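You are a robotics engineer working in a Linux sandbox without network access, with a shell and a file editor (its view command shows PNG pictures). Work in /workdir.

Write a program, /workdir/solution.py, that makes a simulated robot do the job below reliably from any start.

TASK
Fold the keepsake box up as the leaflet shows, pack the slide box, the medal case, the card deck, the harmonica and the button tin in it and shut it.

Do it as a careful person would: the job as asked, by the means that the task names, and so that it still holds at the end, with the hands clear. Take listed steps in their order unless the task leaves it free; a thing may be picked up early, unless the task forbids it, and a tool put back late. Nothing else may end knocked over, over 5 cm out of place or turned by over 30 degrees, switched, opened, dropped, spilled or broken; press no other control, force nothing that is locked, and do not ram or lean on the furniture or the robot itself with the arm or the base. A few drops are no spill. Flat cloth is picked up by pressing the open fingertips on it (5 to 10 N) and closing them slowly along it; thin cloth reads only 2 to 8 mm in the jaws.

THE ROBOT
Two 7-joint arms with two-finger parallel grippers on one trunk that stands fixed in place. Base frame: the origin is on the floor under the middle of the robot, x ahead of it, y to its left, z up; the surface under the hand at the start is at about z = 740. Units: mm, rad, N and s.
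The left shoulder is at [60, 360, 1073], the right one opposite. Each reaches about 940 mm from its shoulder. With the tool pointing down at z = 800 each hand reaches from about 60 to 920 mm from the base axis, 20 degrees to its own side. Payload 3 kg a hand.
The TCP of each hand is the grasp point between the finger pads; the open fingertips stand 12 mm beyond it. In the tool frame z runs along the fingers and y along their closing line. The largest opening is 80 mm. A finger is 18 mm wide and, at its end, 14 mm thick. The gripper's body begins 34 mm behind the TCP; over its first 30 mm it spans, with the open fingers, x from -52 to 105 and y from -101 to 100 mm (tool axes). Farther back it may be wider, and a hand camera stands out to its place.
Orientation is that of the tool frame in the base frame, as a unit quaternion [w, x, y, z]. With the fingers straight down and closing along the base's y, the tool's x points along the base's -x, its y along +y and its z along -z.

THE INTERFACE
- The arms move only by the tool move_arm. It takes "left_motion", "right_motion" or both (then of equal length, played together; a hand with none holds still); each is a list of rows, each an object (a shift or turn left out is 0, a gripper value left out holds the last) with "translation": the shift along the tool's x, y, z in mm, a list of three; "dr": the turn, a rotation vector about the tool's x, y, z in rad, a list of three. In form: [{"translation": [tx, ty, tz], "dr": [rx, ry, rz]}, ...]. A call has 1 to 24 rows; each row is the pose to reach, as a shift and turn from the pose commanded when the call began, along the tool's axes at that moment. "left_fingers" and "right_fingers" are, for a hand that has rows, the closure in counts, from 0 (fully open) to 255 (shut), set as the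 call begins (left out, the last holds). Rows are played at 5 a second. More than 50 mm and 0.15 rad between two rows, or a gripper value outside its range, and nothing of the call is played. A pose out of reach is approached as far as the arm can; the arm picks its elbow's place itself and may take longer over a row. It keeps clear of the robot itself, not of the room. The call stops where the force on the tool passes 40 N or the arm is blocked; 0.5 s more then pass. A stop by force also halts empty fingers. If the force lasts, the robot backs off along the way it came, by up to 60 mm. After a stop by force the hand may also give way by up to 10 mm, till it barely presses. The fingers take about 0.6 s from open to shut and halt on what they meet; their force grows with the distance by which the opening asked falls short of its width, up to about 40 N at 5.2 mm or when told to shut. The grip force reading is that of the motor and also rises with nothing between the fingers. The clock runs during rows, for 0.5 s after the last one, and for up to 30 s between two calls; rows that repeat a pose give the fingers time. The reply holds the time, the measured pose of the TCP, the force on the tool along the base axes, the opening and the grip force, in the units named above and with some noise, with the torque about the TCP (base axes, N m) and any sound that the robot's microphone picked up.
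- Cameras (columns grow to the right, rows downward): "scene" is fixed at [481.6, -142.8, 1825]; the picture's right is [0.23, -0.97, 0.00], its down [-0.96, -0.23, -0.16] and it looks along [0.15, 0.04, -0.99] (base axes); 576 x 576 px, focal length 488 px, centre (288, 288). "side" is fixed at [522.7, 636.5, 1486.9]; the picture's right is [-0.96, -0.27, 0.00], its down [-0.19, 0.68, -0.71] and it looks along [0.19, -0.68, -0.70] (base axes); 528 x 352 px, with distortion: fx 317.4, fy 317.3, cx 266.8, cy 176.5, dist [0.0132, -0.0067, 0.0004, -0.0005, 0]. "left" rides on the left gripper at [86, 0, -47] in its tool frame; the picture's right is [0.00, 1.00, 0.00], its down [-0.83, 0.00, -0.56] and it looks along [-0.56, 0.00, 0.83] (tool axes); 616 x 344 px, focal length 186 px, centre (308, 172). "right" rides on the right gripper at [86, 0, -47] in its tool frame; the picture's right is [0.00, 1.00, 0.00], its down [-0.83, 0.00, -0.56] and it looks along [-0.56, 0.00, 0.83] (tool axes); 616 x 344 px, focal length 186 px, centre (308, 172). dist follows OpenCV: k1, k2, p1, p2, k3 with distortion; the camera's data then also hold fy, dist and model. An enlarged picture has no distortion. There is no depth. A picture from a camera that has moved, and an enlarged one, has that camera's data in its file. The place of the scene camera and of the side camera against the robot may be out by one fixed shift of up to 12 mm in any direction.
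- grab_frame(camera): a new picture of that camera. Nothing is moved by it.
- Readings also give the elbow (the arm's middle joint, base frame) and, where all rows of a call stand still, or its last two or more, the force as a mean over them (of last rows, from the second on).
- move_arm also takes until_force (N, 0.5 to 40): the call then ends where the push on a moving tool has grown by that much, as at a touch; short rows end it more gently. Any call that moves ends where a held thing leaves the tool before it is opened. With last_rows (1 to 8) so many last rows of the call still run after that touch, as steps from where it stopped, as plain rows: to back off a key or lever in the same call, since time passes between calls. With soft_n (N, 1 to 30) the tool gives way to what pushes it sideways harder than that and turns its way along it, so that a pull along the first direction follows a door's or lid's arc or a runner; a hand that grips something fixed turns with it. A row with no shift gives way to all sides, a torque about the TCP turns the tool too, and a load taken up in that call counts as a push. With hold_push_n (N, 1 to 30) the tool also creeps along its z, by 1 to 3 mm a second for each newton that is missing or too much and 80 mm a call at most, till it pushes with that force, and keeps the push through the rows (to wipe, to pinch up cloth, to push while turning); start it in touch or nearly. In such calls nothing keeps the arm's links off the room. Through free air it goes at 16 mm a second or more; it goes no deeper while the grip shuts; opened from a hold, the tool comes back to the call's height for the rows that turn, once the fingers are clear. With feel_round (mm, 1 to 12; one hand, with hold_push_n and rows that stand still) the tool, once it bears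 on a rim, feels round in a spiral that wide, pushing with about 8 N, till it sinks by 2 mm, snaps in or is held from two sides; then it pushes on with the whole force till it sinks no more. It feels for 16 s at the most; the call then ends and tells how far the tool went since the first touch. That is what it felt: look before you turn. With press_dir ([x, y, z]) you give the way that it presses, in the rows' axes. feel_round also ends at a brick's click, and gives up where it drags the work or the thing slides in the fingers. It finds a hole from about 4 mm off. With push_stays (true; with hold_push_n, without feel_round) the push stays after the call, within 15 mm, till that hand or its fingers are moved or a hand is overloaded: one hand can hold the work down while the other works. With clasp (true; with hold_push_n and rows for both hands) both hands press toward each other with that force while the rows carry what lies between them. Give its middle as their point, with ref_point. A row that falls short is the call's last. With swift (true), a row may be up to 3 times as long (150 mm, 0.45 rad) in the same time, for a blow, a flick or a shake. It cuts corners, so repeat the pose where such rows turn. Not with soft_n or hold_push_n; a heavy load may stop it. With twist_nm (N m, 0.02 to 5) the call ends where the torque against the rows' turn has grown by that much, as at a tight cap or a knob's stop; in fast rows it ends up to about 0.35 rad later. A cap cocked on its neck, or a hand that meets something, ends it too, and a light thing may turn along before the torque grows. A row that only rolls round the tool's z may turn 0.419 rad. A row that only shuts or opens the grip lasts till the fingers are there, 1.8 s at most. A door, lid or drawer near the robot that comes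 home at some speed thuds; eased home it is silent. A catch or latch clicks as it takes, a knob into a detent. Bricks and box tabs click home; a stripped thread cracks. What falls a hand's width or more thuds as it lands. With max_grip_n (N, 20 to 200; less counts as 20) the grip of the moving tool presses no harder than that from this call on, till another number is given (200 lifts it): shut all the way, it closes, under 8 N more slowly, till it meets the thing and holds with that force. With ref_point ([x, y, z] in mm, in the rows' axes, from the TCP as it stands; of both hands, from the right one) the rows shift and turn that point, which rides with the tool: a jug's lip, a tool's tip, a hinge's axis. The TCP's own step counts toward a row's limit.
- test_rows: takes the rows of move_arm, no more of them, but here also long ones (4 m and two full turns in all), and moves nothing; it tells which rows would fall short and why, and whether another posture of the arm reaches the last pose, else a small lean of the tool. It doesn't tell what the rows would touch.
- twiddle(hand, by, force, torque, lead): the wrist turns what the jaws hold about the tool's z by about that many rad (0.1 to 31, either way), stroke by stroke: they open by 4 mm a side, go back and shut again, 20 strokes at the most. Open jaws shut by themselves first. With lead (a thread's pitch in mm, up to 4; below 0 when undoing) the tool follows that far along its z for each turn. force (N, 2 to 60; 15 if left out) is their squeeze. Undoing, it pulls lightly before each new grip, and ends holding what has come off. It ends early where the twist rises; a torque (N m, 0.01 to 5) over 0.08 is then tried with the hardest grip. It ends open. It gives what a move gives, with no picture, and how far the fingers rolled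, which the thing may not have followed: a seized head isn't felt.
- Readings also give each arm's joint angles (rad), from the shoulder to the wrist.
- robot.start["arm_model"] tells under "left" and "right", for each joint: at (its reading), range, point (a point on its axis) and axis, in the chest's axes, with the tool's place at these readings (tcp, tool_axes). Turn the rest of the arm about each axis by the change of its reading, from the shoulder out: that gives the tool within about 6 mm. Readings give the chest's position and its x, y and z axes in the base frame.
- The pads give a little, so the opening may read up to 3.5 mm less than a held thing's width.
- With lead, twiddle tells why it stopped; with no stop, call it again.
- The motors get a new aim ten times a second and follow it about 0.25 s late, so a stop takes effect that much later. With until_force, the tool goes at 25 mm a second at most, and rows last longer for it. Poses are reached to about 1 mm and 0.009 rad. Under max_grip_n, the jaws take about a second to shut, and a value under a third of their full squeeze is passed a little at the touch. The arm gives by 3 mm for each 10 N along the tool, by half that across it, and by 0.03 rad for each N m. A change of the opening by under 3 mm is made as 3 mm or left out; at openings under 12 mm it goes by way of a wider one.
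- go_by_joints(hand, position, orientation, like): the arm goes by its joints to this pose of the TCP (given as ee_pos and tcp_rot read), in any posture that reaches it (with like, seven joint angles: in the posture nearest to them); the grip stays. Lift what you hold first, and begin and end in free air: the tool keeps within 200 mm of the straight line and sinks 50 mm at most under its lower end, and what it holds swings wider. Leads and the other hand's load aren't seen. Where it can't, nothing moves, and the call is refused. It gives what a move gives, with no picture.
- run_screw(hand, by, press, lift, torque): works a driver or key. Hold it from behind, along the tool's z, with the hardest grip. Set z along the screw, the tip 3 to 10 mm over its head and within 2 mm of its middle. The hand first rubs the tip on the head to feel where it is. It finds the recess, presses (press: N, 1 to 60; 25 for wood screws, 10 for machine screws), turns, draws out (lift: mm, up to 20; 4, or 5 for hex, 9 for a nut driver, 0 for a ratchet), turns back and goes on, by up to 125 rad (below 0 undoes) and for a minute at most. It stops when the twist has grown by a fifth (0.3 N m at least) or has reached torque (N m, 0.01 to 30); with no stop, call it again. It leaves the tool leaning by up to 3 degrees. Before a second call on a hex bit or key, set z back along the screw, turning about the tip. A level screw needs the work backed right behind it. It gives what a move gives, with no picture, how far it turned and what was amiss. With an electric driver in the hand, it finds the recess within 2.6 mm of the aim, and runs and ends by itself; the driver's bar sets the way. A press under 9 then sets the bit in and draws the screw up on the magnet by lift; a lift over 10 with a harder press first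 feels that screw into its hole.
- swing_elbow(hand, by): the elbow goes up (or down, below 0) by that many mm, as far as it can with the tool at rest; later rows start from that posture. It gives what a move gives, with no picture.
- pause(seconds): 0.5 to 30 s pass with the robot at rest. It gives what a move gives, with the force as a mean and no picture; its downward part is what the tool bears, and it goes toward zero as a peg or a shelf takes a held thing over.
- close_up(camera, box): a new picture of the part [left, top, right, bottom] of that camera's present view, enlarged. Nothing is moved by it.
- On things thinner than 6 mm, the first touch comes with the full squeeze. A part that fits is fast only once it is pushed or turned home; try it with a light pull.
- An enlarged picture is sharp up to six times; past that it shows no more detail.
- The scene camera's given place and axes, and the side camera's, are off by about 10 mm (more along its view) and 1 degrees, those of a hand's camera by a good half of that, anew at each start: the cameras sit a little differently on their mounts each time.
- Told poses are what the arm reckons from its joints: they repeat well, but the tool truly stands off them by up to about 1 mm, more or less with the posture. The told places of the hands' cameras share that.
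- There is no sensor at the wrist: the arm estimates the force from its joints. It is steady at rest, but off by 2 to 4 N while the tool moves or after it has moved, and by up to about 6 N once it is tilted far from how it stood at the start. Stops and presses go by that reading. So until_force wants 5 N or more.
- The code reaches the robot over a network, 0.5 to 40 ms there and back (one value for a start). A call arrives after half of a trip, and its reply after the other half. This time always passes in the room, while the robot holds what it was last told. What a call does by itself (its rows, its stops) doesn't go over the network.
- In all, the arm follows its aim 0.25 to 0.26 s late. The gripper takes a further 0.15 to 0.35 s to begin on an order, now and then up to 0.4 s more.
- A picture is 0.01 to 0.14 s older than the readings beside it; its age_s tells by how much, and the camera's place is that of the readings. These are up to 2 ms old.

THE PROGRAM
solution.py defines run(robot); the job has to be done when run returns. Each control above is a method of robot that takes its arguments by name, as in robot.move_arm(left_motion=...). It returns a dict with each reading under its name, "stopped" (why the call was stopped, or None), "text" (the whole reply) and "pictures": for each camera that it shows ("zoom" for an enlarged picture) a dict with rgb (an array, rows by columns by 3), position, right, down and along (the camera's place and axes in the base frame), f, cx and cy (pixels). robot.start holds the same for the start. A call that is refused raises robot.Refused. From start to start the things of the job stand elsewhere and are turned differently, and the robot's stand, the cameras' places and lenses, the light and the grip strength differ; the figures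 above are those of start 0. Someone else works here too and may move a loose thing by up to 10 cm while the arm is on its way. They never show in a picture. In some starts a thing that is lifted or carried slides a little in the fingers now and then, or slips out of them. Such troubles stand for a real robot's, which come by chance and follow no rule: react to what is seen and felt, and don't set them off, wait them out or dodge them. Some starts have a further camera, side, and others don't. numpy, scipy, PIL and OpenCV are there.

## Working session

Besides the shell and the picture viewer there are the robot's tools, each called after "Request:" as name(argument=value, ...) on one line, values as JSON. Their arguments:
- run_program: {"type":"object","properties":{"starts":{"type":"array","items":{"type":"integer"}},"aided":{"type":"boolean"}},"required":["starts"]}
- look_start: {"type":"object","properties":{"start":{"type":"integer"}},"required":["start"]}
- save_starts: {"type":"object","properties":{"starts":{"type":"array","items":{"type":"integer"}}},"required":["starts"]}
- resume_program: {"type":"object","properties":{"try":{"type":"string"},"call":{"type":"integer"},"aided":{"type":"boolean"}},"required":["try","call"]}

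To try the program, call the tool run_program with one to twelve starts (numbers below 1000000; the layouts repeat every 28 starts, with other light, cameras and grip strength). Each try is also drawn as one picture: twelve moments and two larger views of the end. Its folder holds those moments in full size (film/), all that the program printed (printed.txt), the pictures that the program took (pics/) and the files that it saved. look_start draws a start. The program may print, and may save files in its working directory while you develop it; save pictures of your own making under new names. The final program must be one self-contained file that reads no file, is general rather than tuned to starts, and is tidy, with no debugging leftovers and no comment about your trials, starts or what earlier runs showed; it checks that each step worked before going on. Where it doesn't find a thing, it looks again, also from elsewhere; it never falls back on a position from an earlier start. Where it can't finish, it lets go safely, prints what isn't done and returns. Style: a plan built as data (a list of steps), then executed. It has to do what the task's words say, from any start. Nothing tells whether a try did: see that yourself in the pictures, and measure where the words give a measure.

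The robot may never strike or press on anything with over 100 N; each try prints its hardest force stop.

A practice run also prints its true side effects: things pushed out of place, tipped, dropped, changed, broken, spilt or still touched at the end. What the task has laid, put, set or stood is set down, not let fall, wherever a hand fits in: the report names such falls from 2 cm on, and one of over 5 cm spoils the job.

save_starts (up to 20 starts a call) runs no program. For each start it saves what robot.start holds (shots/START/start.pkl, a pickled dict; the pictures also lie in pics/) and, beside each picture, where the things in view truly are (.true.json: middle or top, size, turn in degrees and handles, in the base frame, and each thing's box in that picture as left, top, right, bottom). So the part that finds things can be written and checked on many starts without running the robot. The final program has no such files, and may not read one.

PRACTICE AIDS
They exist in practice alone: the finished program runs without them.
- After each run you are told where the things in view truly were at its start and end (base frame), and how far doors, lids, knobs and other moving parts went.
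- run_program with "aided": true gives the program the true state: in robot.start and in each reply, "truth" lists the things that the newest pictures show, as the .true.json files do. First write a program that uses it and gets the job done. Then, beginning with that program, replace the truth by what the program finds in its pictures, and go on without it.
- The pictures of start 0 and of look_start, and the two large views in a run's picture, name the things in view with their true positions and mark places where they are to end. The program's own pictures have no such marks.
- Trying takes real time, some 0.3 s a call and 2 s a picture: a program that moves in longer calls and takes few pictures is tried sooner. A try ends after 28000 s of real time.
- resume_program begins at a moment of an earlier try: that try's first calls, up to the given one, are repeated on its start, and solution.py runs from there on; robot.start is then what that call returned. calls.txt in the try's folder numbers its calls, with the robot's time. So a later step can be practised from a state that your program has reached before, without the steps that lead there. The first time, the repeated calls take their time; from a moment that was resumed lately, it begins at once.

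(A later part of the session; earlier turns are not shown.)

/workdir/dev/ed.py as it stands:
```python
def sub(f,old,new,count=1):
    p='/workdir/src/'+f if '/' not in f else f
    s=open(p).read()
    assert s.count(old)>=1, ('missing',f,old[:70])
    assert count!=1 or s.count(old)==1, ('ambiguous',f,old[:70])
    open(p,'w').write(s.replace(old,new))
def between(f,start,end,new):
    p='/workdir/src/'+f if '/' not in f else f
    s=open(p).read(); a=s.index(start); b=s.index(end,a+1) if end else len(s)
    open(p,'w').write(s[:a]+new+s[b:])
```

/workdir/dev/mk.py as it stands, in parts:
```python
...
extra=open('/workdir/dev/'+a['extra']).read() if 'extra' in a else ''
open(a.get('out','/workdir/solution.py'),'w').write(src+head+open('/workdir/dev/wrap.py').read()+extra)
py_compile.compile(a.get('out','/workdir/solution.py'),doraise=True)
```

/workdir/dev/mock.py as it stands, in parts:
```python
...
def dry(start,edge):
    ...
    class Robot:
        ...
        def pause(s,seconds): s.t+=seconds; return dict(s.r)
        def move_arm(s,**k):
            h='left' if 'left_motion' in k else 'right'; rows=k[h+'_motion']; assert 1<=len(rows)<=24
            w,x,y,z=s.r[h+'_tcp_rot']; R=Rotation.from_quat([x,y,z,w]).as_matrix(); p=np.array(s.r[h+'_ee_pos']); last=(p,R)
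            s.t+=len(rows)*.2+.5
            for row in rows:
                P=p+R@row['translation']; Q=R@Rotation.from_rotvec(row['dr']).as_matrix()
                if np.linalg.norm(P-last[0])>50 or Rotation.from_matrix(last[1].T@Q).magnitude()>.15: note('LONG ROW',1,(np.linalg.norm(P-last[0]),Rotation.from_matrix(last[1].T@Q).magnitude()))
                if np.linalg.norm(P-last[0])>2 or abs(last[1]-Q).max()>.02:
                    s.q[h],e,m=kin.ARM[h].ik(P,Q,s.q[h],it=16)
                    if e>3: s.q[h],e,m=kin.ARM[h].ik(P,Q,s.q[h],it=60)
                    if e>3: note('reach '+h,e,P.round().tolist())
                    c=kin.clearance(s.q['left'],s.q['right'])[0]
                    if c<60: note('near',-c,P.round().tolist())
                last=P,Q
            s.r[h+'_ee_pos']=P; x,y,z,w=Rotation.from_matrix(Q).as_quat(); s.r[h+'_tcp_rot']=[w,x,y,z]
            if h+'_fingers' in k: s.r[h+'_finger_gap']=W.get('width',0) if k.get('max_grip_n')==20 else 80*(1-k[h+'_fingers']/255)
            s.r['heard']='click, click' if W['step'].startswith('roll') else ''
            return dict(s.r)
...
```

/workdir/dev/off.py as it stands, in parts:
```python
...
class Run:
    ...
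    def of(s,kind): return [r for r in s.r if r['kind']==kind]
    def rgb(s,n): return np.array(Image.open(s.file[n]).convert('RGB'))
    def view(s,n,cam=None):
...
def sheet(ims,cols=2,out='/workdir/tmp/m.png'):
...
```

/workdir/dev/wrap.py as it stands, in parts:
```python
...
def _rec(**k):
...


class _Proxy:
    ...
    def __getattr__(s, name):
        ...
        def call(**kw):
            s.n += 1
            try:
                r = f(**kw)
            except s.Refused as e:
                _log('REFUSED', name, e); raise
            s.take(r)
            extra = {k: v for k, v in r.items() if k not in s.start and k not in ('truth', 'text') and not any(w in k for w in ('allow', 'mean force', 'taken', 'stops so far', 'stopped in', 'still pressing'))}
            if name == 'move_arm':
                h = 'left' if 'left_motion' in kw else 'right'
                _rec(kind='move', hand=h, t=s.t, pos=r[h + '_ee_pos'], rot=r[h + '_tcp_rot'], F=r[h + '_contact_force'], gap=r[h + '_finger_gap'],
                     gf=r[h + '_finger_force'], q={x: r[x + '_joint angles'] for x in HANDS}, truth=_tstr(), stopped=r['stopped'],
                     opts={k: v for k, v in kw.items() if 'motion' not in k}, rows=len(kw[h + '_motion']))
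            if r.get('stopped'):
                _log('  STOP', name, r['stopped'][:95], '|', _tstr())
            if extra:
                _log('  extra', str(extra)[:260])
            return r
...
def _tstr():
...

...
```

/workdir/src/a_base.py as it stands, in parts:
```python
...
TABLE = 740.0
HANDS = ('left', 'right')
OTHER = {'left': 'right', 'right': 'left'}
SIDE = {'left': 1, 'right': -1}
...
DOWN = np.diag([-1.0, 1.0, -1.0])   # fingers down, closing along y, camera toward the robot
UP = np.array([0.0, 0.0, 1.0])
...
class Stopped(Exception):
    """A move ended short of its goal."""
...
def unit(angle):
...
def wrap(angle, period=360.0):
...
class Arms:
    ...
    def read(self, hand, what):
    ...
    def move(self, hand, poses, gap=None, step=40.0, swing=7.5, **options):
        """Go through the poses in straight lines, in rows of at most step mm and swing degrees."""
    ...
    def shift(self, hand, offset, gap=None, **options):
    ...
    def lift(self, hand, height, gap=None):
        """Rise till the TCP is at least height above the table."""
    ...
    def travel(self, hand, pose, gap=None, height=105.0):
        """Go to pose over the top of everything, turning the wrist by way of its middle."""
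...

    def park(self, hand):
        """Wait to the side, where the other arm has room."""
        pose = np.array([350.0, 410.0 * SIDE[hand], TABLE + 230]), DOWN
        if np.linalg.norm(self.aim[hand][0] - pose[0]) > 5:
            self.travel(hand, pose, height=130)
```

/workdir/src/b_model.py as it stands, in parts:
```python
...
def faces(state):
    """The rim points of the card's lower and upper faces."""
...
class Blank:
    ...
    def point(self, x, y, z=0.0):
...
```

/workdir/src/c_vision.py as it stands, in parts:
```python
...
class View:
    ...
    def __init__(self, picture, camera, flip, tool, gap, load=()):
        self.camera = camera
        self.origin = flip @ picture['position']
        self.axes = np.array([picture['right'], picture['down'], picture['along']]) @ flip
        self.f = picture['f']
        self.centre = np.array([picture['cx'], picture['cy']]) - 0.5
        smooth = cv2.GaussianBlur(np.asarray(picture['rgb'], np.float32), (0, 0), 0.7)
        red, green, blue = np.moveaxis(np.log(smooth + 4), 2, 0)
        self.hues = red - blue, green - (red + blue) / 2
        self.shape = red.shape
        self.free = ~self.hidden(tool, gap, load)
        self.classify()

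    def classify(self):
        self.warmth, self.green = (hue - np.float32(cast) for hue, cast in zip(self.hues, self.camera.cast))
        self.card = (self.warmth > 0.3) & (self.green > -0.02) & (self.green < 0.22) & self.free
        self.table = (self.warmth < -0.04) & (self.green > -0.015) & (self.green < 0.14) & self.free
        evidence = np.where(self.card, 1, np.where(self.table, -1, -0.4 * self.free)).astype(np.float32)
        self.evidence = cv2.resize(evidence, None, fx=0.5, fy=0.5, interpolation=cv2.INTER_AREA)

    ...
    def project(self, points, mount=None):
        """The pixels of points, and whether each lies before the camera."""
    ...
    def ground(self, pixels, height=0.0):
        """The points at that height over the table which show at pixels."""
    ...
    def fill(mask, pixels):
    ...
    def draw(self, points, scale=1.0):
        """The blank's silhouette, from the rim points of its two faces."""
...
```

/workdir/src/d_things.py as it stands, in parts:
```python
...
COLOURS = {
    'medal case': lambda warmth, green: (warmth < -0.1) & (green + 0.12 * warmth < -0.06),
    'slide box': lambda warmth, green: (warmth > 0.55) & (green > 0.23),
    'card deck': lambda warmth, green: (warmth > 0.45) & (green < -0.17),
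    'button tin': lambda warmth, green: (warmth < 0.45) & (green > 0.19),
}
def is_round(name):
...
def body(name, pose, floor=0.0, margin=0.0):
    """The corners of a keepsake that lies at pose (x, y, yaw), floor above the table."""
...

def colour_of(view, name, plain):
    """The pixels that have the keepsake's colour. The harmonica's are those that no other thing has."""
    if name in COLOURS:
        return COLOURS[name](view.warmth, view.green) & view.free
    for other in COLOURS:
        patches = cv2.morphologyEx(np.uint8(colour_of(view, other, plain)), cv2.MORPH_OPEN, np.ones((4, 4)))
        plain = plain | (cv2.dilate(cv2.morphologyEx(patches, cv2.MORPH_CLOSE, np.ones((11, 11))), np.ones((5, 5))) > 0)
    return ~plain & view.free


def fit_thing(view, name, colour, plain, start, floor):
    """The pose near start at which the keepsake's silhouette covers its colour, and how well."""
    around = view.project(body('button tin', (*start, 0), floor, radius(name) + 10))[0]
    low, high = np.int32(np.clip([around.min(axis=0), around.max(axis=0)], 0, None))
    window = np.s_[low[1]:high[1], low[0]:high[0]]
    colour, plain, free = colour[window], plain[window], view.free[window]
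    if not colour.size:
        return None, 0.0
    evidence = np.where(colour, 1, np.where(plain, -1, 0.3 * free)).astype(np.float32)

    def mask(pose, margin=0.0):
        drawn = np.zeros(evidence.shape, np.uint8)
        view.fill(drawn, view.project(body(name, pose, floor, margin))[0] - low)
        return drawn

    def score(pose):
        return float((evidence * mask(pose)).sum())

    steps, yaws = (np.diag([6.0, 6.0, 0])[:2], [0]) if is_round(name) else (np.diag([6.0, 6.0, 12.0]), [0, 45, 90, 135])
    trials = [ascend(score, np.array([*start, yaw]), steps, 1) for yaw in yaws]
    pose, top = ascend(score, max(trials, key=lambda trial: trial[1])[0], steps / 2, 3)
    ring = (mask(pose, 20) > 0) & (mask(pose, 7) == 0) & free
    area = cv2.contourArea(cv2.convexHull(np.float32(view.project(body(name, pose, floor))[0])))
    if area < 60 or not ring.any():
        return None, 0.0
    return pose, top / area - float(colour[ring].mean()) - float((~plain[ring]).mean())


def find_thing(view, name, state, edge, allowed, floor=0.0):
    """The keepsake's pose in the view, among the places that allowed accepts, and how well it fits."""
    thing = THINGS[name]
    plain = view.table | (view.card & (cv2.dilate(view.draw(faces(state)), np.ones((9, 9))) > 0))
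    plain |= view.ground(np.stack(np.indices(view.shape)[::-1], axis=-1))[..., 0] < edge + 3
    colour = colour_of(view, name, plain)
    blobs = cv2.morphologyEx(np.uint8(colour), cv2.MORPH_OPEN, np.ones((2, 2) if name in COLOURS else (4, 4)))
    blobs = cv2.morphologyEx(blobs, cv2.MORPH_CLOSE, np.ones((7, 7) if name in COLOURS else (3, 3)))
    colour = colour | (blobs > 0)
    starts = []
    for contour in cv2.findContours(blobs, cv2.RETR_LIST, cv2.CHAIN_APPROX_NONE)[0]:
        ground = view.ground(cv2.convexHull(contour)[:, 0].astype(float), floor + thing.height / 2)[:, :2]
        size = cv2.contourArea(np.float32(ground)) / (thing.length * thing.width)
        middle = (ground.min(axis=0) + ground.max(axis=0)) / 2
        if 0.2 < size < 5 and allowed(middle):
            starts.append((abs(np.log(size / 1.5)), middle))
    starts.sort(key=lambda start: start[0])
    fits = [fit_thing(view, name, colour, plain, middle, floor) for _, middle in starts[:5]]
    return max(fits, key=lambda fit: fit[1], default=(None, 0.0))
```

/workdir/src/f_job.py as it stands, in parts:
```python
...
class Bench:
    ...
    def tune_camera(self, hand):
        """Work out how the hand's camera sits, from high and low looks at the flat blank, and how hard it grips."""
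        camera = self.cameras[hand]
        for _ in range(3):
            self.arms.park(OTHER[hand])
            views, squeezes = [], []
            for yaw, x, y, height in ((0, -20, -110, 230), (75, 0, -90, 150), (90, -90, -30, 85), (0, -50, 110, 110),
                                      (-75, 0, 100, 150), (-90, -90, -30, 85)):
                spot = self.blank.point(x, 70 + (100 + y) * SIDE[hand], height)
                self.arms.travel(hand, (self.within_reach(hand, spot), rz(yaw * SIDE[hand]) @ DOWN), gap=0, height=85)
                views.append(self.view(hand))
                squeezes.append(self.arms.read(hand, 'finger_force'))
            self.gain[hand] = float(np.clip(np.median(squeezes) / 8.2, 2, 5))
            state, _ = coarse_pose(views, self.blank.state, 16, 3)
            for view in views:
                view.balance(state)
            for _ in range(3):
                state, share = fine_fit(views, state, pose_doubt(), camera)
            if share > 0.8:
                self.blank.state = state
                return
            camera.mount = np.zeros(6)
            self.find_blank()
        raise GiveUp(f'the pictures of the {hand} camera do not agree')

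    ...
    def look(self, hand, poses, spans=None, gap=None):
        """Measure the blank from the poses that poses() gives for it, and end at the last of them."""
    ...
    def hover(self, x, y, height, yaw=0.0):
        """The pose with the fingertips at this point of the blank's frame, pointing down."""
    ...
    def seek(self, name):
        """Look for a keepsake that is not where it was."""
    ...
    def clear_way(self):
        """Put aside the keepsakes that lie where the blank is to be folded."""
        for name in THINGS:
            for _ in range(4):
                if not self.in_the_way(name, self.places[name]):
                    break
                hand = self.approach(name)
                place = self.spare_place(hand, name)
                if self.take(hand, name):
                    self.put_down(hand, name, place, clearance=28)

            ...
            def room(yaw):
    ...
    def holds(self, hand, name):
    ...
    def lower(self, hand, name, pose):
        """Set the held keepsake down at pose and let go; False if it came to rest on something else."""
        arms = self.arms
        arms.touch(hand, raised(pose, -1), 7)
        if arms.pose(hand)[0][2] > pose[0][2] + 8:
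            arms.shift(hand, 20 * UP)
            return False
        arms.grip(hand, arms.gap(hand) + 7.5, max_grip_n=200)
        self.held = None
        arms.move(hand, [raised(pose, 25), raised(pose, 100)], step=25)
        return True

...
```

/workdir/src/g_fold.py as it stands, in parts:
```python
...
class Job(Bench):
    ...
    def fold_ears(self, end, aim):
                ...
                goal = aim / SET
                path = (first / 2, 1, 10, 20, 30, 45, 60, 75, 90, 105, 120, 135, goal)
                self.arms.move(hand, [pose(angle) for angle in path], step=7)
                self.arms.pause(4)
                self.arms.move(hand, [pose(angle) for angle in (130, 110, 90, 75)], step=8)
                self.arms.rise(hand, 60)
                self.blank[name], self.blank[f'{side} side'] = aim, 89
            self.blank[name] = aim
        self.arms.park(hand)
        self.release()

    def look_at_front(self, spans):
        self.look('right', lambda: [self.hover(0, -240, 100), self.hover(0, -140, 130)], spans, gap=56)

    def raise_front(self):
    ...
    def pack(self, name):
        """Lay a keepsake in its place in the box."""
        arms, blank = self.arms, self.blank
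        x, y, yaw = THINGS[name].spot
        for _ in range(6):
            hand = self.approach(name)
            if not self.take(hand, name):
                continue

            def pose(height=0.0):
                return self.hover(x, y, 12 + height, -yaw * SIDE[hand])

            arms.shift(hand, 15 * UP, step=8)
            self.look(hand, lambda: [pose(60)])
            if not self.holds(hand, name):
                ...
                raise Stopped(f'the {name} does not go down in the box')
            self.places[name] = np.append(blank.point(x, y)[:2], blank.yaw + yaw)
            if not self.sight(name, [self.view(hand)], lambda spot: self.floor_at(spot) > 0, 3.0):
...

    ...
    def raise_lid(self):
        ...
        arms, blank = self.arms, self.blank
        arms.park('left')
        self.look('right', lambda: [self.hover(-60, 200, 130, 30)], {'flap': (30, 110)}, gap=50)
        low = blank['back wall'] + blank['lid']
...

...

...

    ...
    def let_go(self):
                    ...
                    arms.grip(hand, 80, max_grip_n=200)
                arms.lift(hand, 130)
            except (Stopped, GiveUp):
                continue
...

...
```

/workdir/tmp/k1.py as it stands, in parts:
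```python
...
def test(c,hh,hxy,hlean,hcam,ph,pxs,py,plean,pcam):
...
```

View /workdir/tmp/m.png

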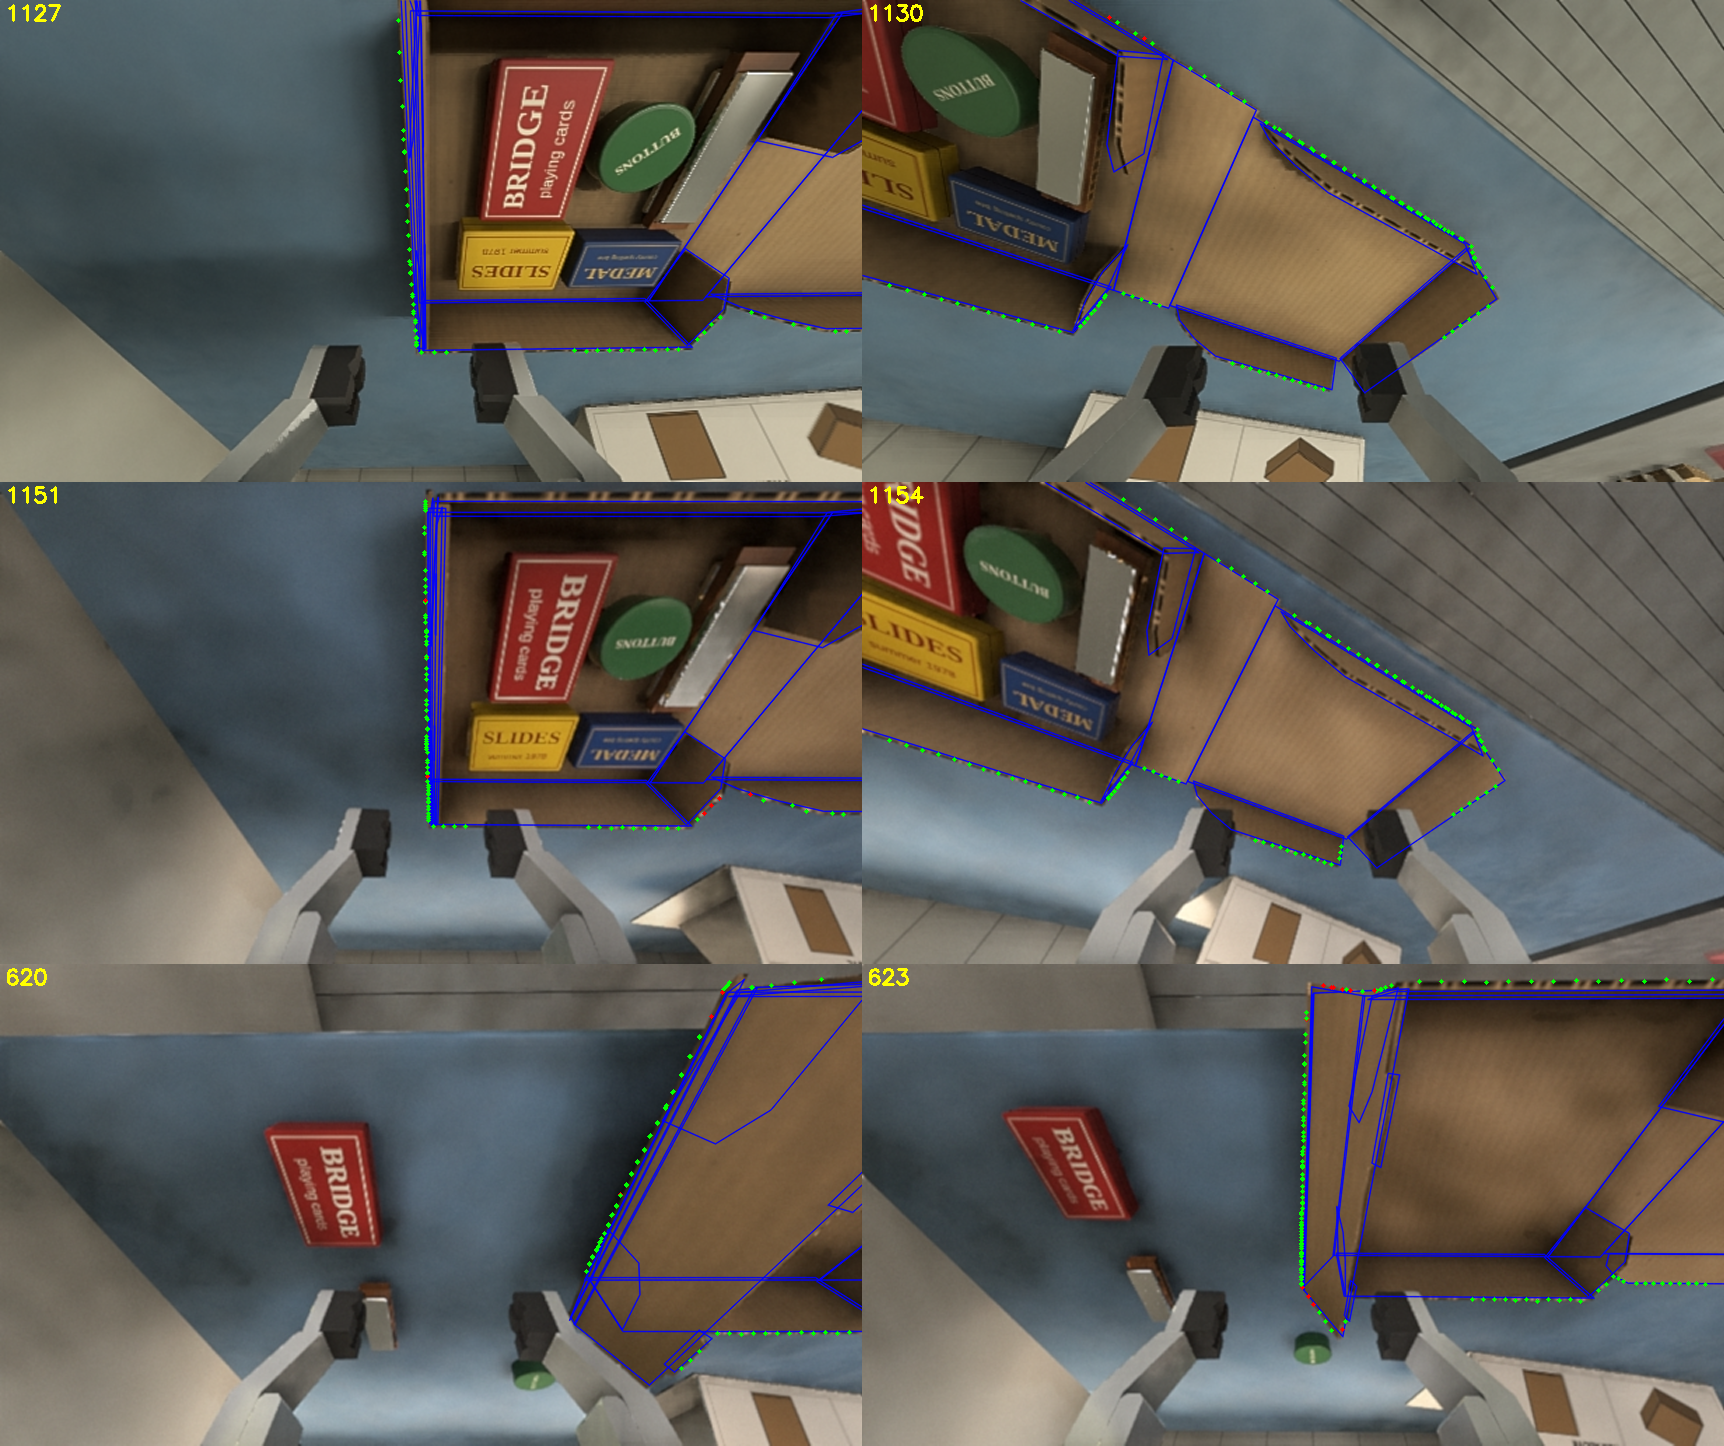

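```bash
cd /workdir/dev; python3 -c "
from off import *
ims=[]
for run in ('085_start12','085_start3','085_start10','085_start0'):
  r=Run(run)
  for s in r.of('sight'):
    if s['floor']==3 and s['name'] in('harmonica',):
        v=r.view(s['views'][0]); name=s['name']
        plain = v.table | (v.card & (cv2.dilate(v.draw(faces(s['state'])), np.ones((9, 9))) > 0))
        c=colour_of(v,name,plain)
        im=v.rgb.copy(); m=np.zeros_like(im); m[c]=(255,0,255); m[plain]=(90,90,90); m[v.table]=(0,0,160)
        g=np.uint8(np.clip(128+v.green*800,0,255)); w=np.uint8(np.clip(v.warmth*200+50,0,255))
        crop=np.s_[50:260,230:390]
        ims.append(np.hstack([im[crop],m[crop],np.dstack([g]*3)[crop],np.dstack([w]*3)[crop]]))
sheet(ims,2)
"
```

```text
(no output)
```

View /workdir/tmp/m.png

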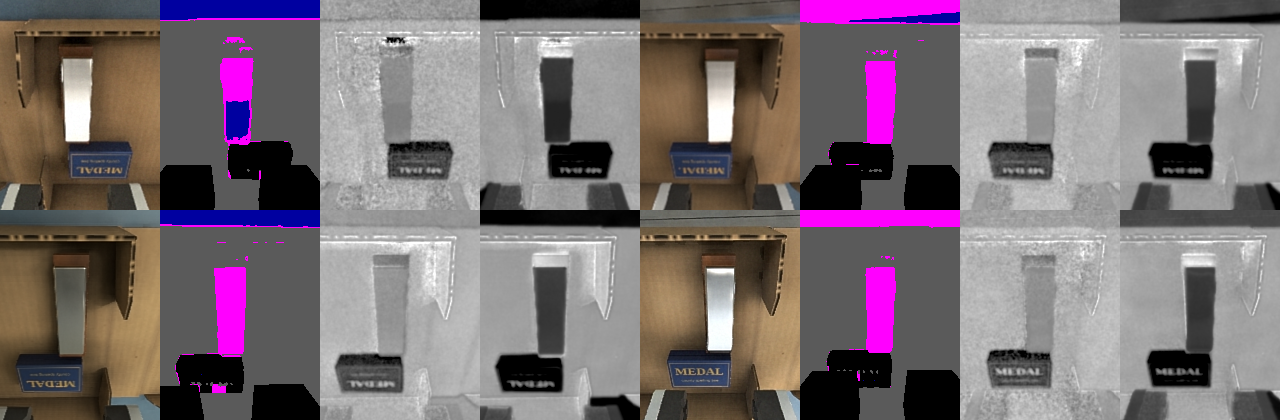

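```bash
cd /workdir/dev; cat > p1.py <<'E'
from ed import *
between('d_things.py','def colour_of(','def fit_thing(','''def colour_of(view, name, state, edge):
    """The pixels that have the keepsake's colour, and those that plainly show something else.

    The harmonica's colour is whatever no other thing has.
    """
    on_blank = cv2.dilate(view.draw(faces(state)), np.ones((9, 9))) > 0
    off_table = view.ground(np.stack(np.indices(view.shape)[::-1], axis=-1))[..., 0] < edge + 3
    wood = view.green < 0.2 * view.warmth - 0.1
    plain = view.table | np.where(on_blank, view.card & ~wood, off_table)
    colours = {other: test(view.warmth, view.green) & view.free for other, test in COLOURS.items()}
    for other in colours.keys() - {name}:
        patches = cv2.morphologyEx(np.uint8(colours[other]), cv2.MORPH_OPEN, np.ones((4, 4)))
        plain |= cv2.dilate(cv2.morphologyEx(patches, cv2.MORPH_CLOSE, np.ones((11, 11))), np.ones((5, 5))) > 0
    return colours.get(name, ~plain & view.free), plain


''')
between('d_things.py','    plain = view.table | (view.card & (cv2.dilate','    blobs = cv2.morphologyEx(np.uint8(colour)','''    colour, plain = colour_of(view, name, state, edge)
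''')
sub('c_vision.py','''        self.shape = red.shape
''','''        self.glare = smooth[..., 0] > 215
        self.shape = red.shape
''')
sub('c_vision.py',"(self.green < 0.14) & self.free\n","(self.green < 0.14) & self.free & ~self.glare\n")
E
python3 p1.py; cat > resight.py <<'E'
import sys
from off import *
for run in sys.argv[1:]:
  r=Run(run); edge=[s for s in r.of('step')][-1]['job']['edge']
  out=[]
  for s in r.of('sight'):
    best=(None,0,0)
    for n in s['views']:
        v=r.view(n)
        al=(lambda p:edge<p[0]<1050 and abs(p[1])<720) if len(s['views'])>1 or np.isnan(s['true'][0]) else (lambda p:np.linalg.norm(p-s['true'][:2])<130)
        pose,fit=find_thing(v,s['name'],s['state'],edge,al,s['floor'])
        if fit>best[1]: best=pose,fit
    e=np.r_[best[0][:2]-s['true'][:2],0 if is_round(s['name']) else wrap(best[0][2]-s['true'][2],180)] if best[0] is not None else np.full(3,99.)
    if s['floor'] or best[1]<0.75 or abs(e).max()>3: print(run,s['n'],s['name'],s['floor'],f'{best[1]:.2f}',e)
E
python3 resight.py 085_start0 085_start3 085_start10 085_start12
```

```text
085_start0 52 medal case 0.0 0.77 [ 3.8 -0.6  5. ]
085_start0 52 button tin 0.0 0.87 [ 4.9 -3.8  0. ]
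085_start0 1015 medal case 3.0 0.71 [ 0.4 -2.6  0.5]
085_start0 1046 harmonica 3.0 0.83 [1.8 0.6 1. ]
085_start3 52 medal case 0.0 0.82 [ 3.6  1.3 -4.2]
085_start3 52 harmonica 0.0 0.98 [ 1.4  3.2 -1. ]
085_start3 52 button tin 0.0 0.90 [ 3.7 -0.8  0. ]
085_start3 1053 medal case 3.0 0.80 [ 1.  -2.3  0.2]
085_start3 1072 harmonica 3.0 0.79 [ 3.1 -0.5  1. ]
085_start3 1091 slide box 3.0 0.99 [1.6 0.2 0. ]
085_start3 1110 card deck 3.0 0.87 [0.7 0.2 1. ]
085_start3 1113 button tin 0.0 0.89 [3.2 1.4 0. ]
085_start3 1125 button tin 0.0 0.64 [ 2.5 -0.1  0. ]
085_start3 1139 button tin 3.0 0.70 [1.1 2.1 0. ]
085_start10 52 medal case 0.0 0.76 [5.6 3.7 1. ]
085_start10 52 button tin 0.0 0.94 [ 6.1 -2.2  0. ]
085_start10 1018 medal case 3.0 0.84 [ 1.  -1.1  0.2]
085_start10 1037 harmonica 3.0 0.74 [ 2.3  0.7 -0.5]
085_start10 1068 slide box 3.0 1.00 [ 0.4 -0.5  1. ]
085_start10 1087 card deck 3.0 0.95 [0.5 1.  1. ]
085_start10 1090 button tin 0.0 0.92 [3.2 0.2 0. ]
085_start10 1115 button tin 3.0 0.64 [1.6 5.7 0. ]
085_start12 52 medal case 0.0 0.84 [2.7 0.9 3.2]
085_start12 52 button tin 0.0 0.89 [-0.   5.3  0. ]
085_start12 1008 medal case 3.0 0.82 [ 0.7  1.6 -1. ]
085_start12 1027 harmonica 3.0 0.86 [-2.4  0.1 -1.8]
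085_start12 1032 harmonica 0.0 0.92 [ 8.8 -1.5 -1. ]
085_start12 1049 slide box 3.0 1.02 [-0.5  4.5 -1. ]
085_start12 1068 card deck 3.0 0.92 [-1.   1.1 -0.2]
085_start12 1096 button tin 3.0 0.52 [-0.5 -0.3  0. ]
```

```bash
cd /workdir/dev; python3 -c "
from off import *
ims=[]
for run,ns in (('085_start12',(1049,1096)),('085_start3',(1125,1139,1053)),('085_start10',(1115,))):
  r=Run(run)
  for s in r.of('sight'):
    if s['n'] in ns:
        v=r.view(s['views'][0]); name=s['name']
        c,plain=colour_of(v,name,s['state'],400)
        im=v.rgb.copy(); m=np.zeros_like(im); m[plain]=(90,90,90); m[c]=(255,0,255)
        cv2.polylines(m,[np.int32(cv2.convexHull(np.float32(v.project(body(name,s['true'],s['floor']))[0])))],True,(0,255,0),1)
        g=np.uint8(np.clip(128+v.green*300,0,255)); w=np.uint8(np.clip(v.warmth*100+100,0,255))
        crop=np.s_[70:230,230:390]
        ims.append(np.hstack([im[crop],m[crop],np.dstack([g]*3)[crop],np.dstack([w]*3)[crop]]))
        k=np.zeros(v.shape,np.uint8); v.fill(k,v.project(body(name,s['true'],s['floor'],-2))[0])
        print(run,s['n'],name,'green',np.percentile(v.green[k>0],[5,25,50,75,95]).round(2).tolist(),'warm',np.percentile(v.warmth[k>0],[5,25,50,75,95]).round(2).tolist())
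sheet(ims,2)
"
```

```text
085_start12 1049 slide box green [0.28, 0.45, 0.52, 0.55, 0.6] warm [1.1, 1.38, 1.48, 1.54, 1.8]
085_start12 1096 button tin green [0.14, 0.26, 0.38, 0.46, 0.49] warm [-0.01, 0.01, 0.06, 0.1, 0.36]
085_start3 1053 medal case green [-0.09, -0.07, -0.06, -0.04, 0.06] warm [-0.73, -0.67, -0.37, -0.06, 0.33]
085_start3 1125 button tin green [0.12, 0.17, 0.19, 0.26, 0.36] warm [-0.2, 0.03, 0.03, 0.04, 0.11]
085_start3 1139 button tin green [0.16, 0.27, 0.35, 0.46, 0.5] warm [-0.02, 0.03, 0.09, 0.12, 0.42]
085_start10 1115 button tin green [0.11, 0.22, 0.33, 0.4, 0.45] warm [0.02, 0.03, 0.05, 0.09, 0.6]
```

View /workdir/tmp/m.png

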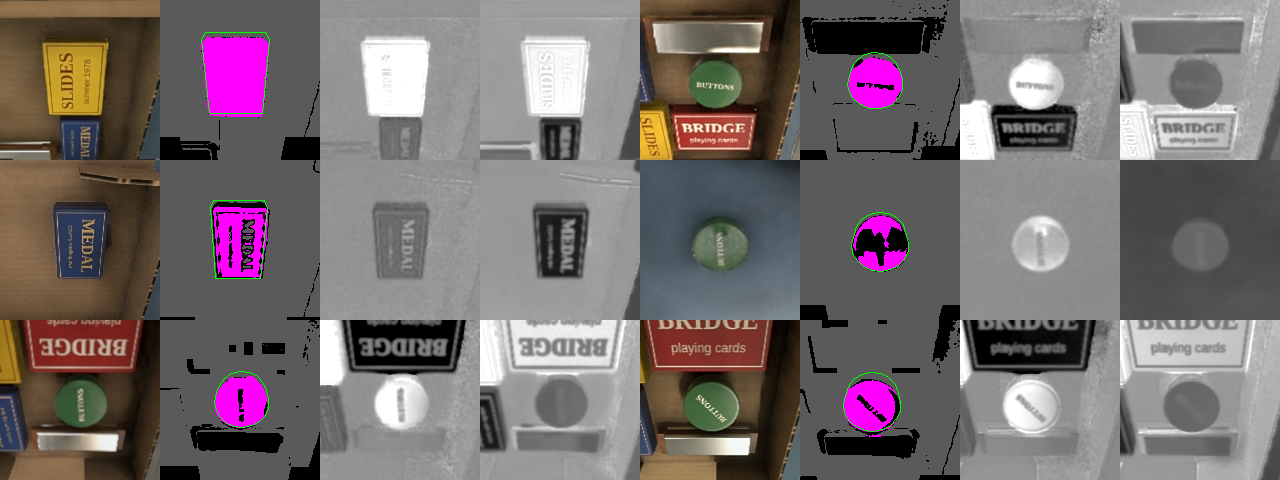

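```bash
cd /workdir/dev; cat > p2.py <<'E'
from ed import *
between('d_things.py','    evidence = np.where(colour, 1,','    steps, yaws =','''    gain, loss = np.where(colour, 1, 0.3 * (free & ~plain)), plain & ~colour

    def mask(pose, margin=0.0, top_only=False):
        corners = view.project(body(name, pose, floor, margin))[0] - low
        drawn = np.zeros(colour.shape, np.uint8)
        view.fill(drawn, corners[len(corners) // 2 * top_only:])
        return drawn > 0

    def score(pose):
        whole, top = mask(pose), mask(pose, top_only=True)
        return float(gain[whole].sum() - 0.3 * loss[whole].sum() - 0.7 * loss[top].sum())

''')
sub('d_things.py',"ring = (mask(pose, 20) > 0) & (mask(pose, 7) == 0) & free","ring = mask(pose, 20) & ~mask(pose, 7) & free")
sub('d_things.py',"lambda warmth, green: (warmth < 0.45) & (green > 0.19),","lambda warmth, green: (warmth < 0.45) & (green > np.where(abs(warmth - 0.1) < 0.15, 0.14, 0.19)),")
sub('d_things.py',"float((~plain[ring]).mean())","float((~plain[ring]).mean()) / (2 if floor else 1)")
E
python3 p2.py; python3 resight.py 085_start0 085_start3 085_start10 085_start12
```

```text
085_start0 52 medal case 0.0 0.84 [-0.7 -1.4 -4. ]
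085_start0 1015 medal case 3.0 0.72 [ 0.8 -0.3  0.5]
085_start0 1046 harmonica 3.0 0.74 [-0.9 -0.2  0.2]
085_start3 52 harmonica 0.0 1.00 [ 1.4  3.2 -1. ]
085_start3 1053 medal case 3.0 0.79 [1.3 0.4 0.2]
085_start3 1072 harmonica 3.0 0.77 [ 0.1 -0.1  0.2]
085_start3 1091 slide box 3.0 1.01 [1.6 0.2 0. ]
085_start3 1110 card deck 3.0 0.85 [-0.8  0.5  1. ]
085_start3 1139 button tin 3.0 0.85 [1.  1.7 0. ]
085_start10 52 medal case 0.0 0.79 [ 3.8  1.4 -2. ]
085_start10 1018 medal case 3.0 0.83 [1.  1.1 0.2]
085_start10 1023 harmonica 0.0 0.95 [-0.1  3.8  0. ]
085_start10 1037 harmonica 3.0 0.75 [-1.1  0.7 -0.5]
085_start10 1068 slide box 3.0 1.01 [ 0.4 -0.5  1. ]
085_start10 1087 card deck 3.0 0.95 [-0.2  0.6  0.2]
085_start10 1115 button tin 3.0 0.78 [1.1 3.5 0. ]
085_start12 52 button tin 0.0 0.94 [-0.8  3.8  0. ]
085_start12 1008 medal case 3.0 0.83 [ 0.7  0.8 -1. ]
085_start12 1027 harmonica 3.0 0.88 [-3.1  0.1 -1.8]
085_start12 1032 harmonica 0.0 0.89 [ 4.7 -1.5 -1. ]
085_start12 1049 slide box 3.0 1.02 [ 0.2  4.5 -1. ]
085_start12 1068 card deck 3.0 0.93 [-1.7  0.7 -0.2]
085_start12 1096 button tin 3.0 0.74 [-0.5  0.1  0. ]
```

```bash
cd /workdir/dev; cat > p3.py <<'E'
from ed import *
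between('a_base.py','    def park(self, hand):',None,'''    def park(self, hand):
        """Wait to the side, where the other arm has room. Going by the joints also sets the elbow straight."""
        name, spot = self.name[hand], np.array([350.0, 410.0 * SIDE[hand], TABLE + 230])
        if np.linalg.norm(self.aim[hand][0] - spot) < 8:
            return
        self.lift(hand, 130)
        swing = -0.17 * SIDE[name]
        try:
            self.call('go_by_joints', hand=name, position=(self.flip @ spot).tolist(), orientation=[0, 0, 1, 0],
                      like=[swing, -0.68, 0, 2.98, 0, 0.85, swing])
        except self.robot.Refused:
            self.travel(hand, (spot, DOWN))
        self.aim[hand] = self.pose(hand)
        if self.reply['stopped']:
            raise Stopped(self.reply['stopped'])

    def take_turn(self, hand):
        """Get the other arm out of the way, and straighten this one if its elbow has wandered."""
        self.park(OTHER[hand])
        self.straighten(hand)

    def straighten(self, hand):
        if abs(self.read(hand, 'joint angles')[2]) > 0.7:
            self.park(hand)


''')
sub('a_base.py',"        for _ in range(4):\n            origin, axes","        for _ in range(10):\n            origin, axes")
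s=open('/workdir/src/f_job.py').read(); s=s.replace("arms.park(OTHER[hand])","arms.take_turn(hand)"); open('/workdir/src/f_job.py','w').write(s)
sub('g_fold.py',"self.arms.park(OTHER[hand])","self.arms.take_turn(hand)")
sub('g_fold.py',"""        arms.park('left')
        self.look('right', lambda: [self.hover(-60, 200, 130, 30)], {'flap': (30, 110)}, gap=50)""","""        arms.take_turn('right')
        self.look('right', lambda: [self.hover(-60, 280, 130, 30)], gap=50)""")
sub('g_fold.py',"""    def look_at_front(self, spans):
""","""    def look_at_front(self, spans):
        self.arms.straighten('right')
""")
sub('f_job.py',"pose[0][2] + 8:\n            arms.shift(hand, 20 * UP)","pose[0][2] + 12:\n            arms.shift(hand, 8 * UP)")
between('g_fold.py',"            def pose(height=0.0):\n                return self.hover(x, y, 12","            self.places[name] = np.append(blank.point(x, y)",'''            def pose(height=0.0, nudge=0.0):
                return self.hover(*([x, y] + nudge * unit(yaw)), 12 + height, -yaw * SIDE[hand])

            arms.shift(hand, 15 * UP, step=8)
            self.look(hand, lambda: [pose(60)])
            if not self.holds(hand, name):
                self.held = None
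                self.seek(name)
                continue
            for nudge in (0, 7, -7, 14, -14):
                arms.move(hand, [pose(arms.aim[hand][0][2] - pose()[0][2], nudge)])
                if self.lower(hand, name, pose(0, nudge)):
                    break
            else:
                raise Stopped(f'the {name} does not go down in the box')
''')
sub('g_fold.py',"                arms.lift(hand, 130)\n","                arms.park(hand)\n")
sub('wrap.py' if 0 else '/workdir/dev/wrap.py',"            if r.get('stopped'):\n","""            if name == 'go_by_joints':
                h = kw['hand']
                _rec(kind='move', hand=h, t=s.t, pos=r[h + '_ee_pos'], rot=r[h + '_tcp_rot'], F=r[h + '_contact_force'], gap=r[h + '_finger_gap'],
                     gf=r[h + '_finger_force'], q={x: r[x + '_joint angles'] for x in HANDS}, truth=_tstr(), stopped=r['stopped'], opts={'joints': 1}, rows=0)
            if r.get('stopped'):
""")
sub('/workdir/dev/mock.py',"        def move_arm(s,**k):","""        def go_by_joints(s,hand,position,orientation,like):
            s.q[hand]=np.array(like); s.r[hand+'_ee_pos']=np.array(position); s.r[hand+'_tcp_rot']=orientation; s.r[hand+'_joint angles']=s.q[hand]; s.t+=3; return dict(s.r)
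        def move_arm(s,**k):""")
sub('/workdir/dev/mock.py',"s.r[h+'_ee_pos']=P;","s.r[h+'_joint angles']=s.q[h]; s.r[h+'_ee_pos']=P;")
E
python3 p3.py; tail -c 300 ../src/a_base.py; head -c 200 ../src/b_model.py; cat trace.py; cd ..; python3 dev/mock.py 1:500 12:440 4:545 2>&1 | tail -40
```

```text
_turn(self, hand):
        """Get the other arm out of the way, and straighten this one if its elbow has wandered."""
        self.park(OTHER[hand])
        self.straighten(hand)

    def straighten(self, hand):
        if abs(self.read(hand, 'joint angles')[2]) > 0.7:
            self.park(hand)


# --------------------------------------------------------------------------------- the blank

Panel = namedtuple('Panel', 'parent hinge out length pieces')     # the pieces are convex outlines


def def TRACE(g):
    return [(g['Pinch'], 'climb sweep'), (g['Bench'], 'hold_down seek look_again draw_near take lower put_down spare_place'), (g['Job'], 'press_over seat_tabs let_go')]
1 edge 500.0 time 1097
   ('shut the lid', 'near') -39 [650.0, -82.0, 785.0]
   take harmonica left [511. 193. -77.]
   take card deck left [ 524.  358. -102.]
12 edge 440.0 time 1131
   ('raise the back wall and the lid', 'near') -9 [590.0, -185.0, 837.0]
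   ('shut the lid', 'near') -35 [650.0, 82.0, 785.0]
   take button tin right [ 616. -288. -158.]
4 edge 545.0 time 1087
   ('shut the lid', 'near') -41 [660.0, -82.0, 785.0]
```

```bash
cd /workdir; python3 dev/mk.py cheat=1
```

```text
(no output)
```

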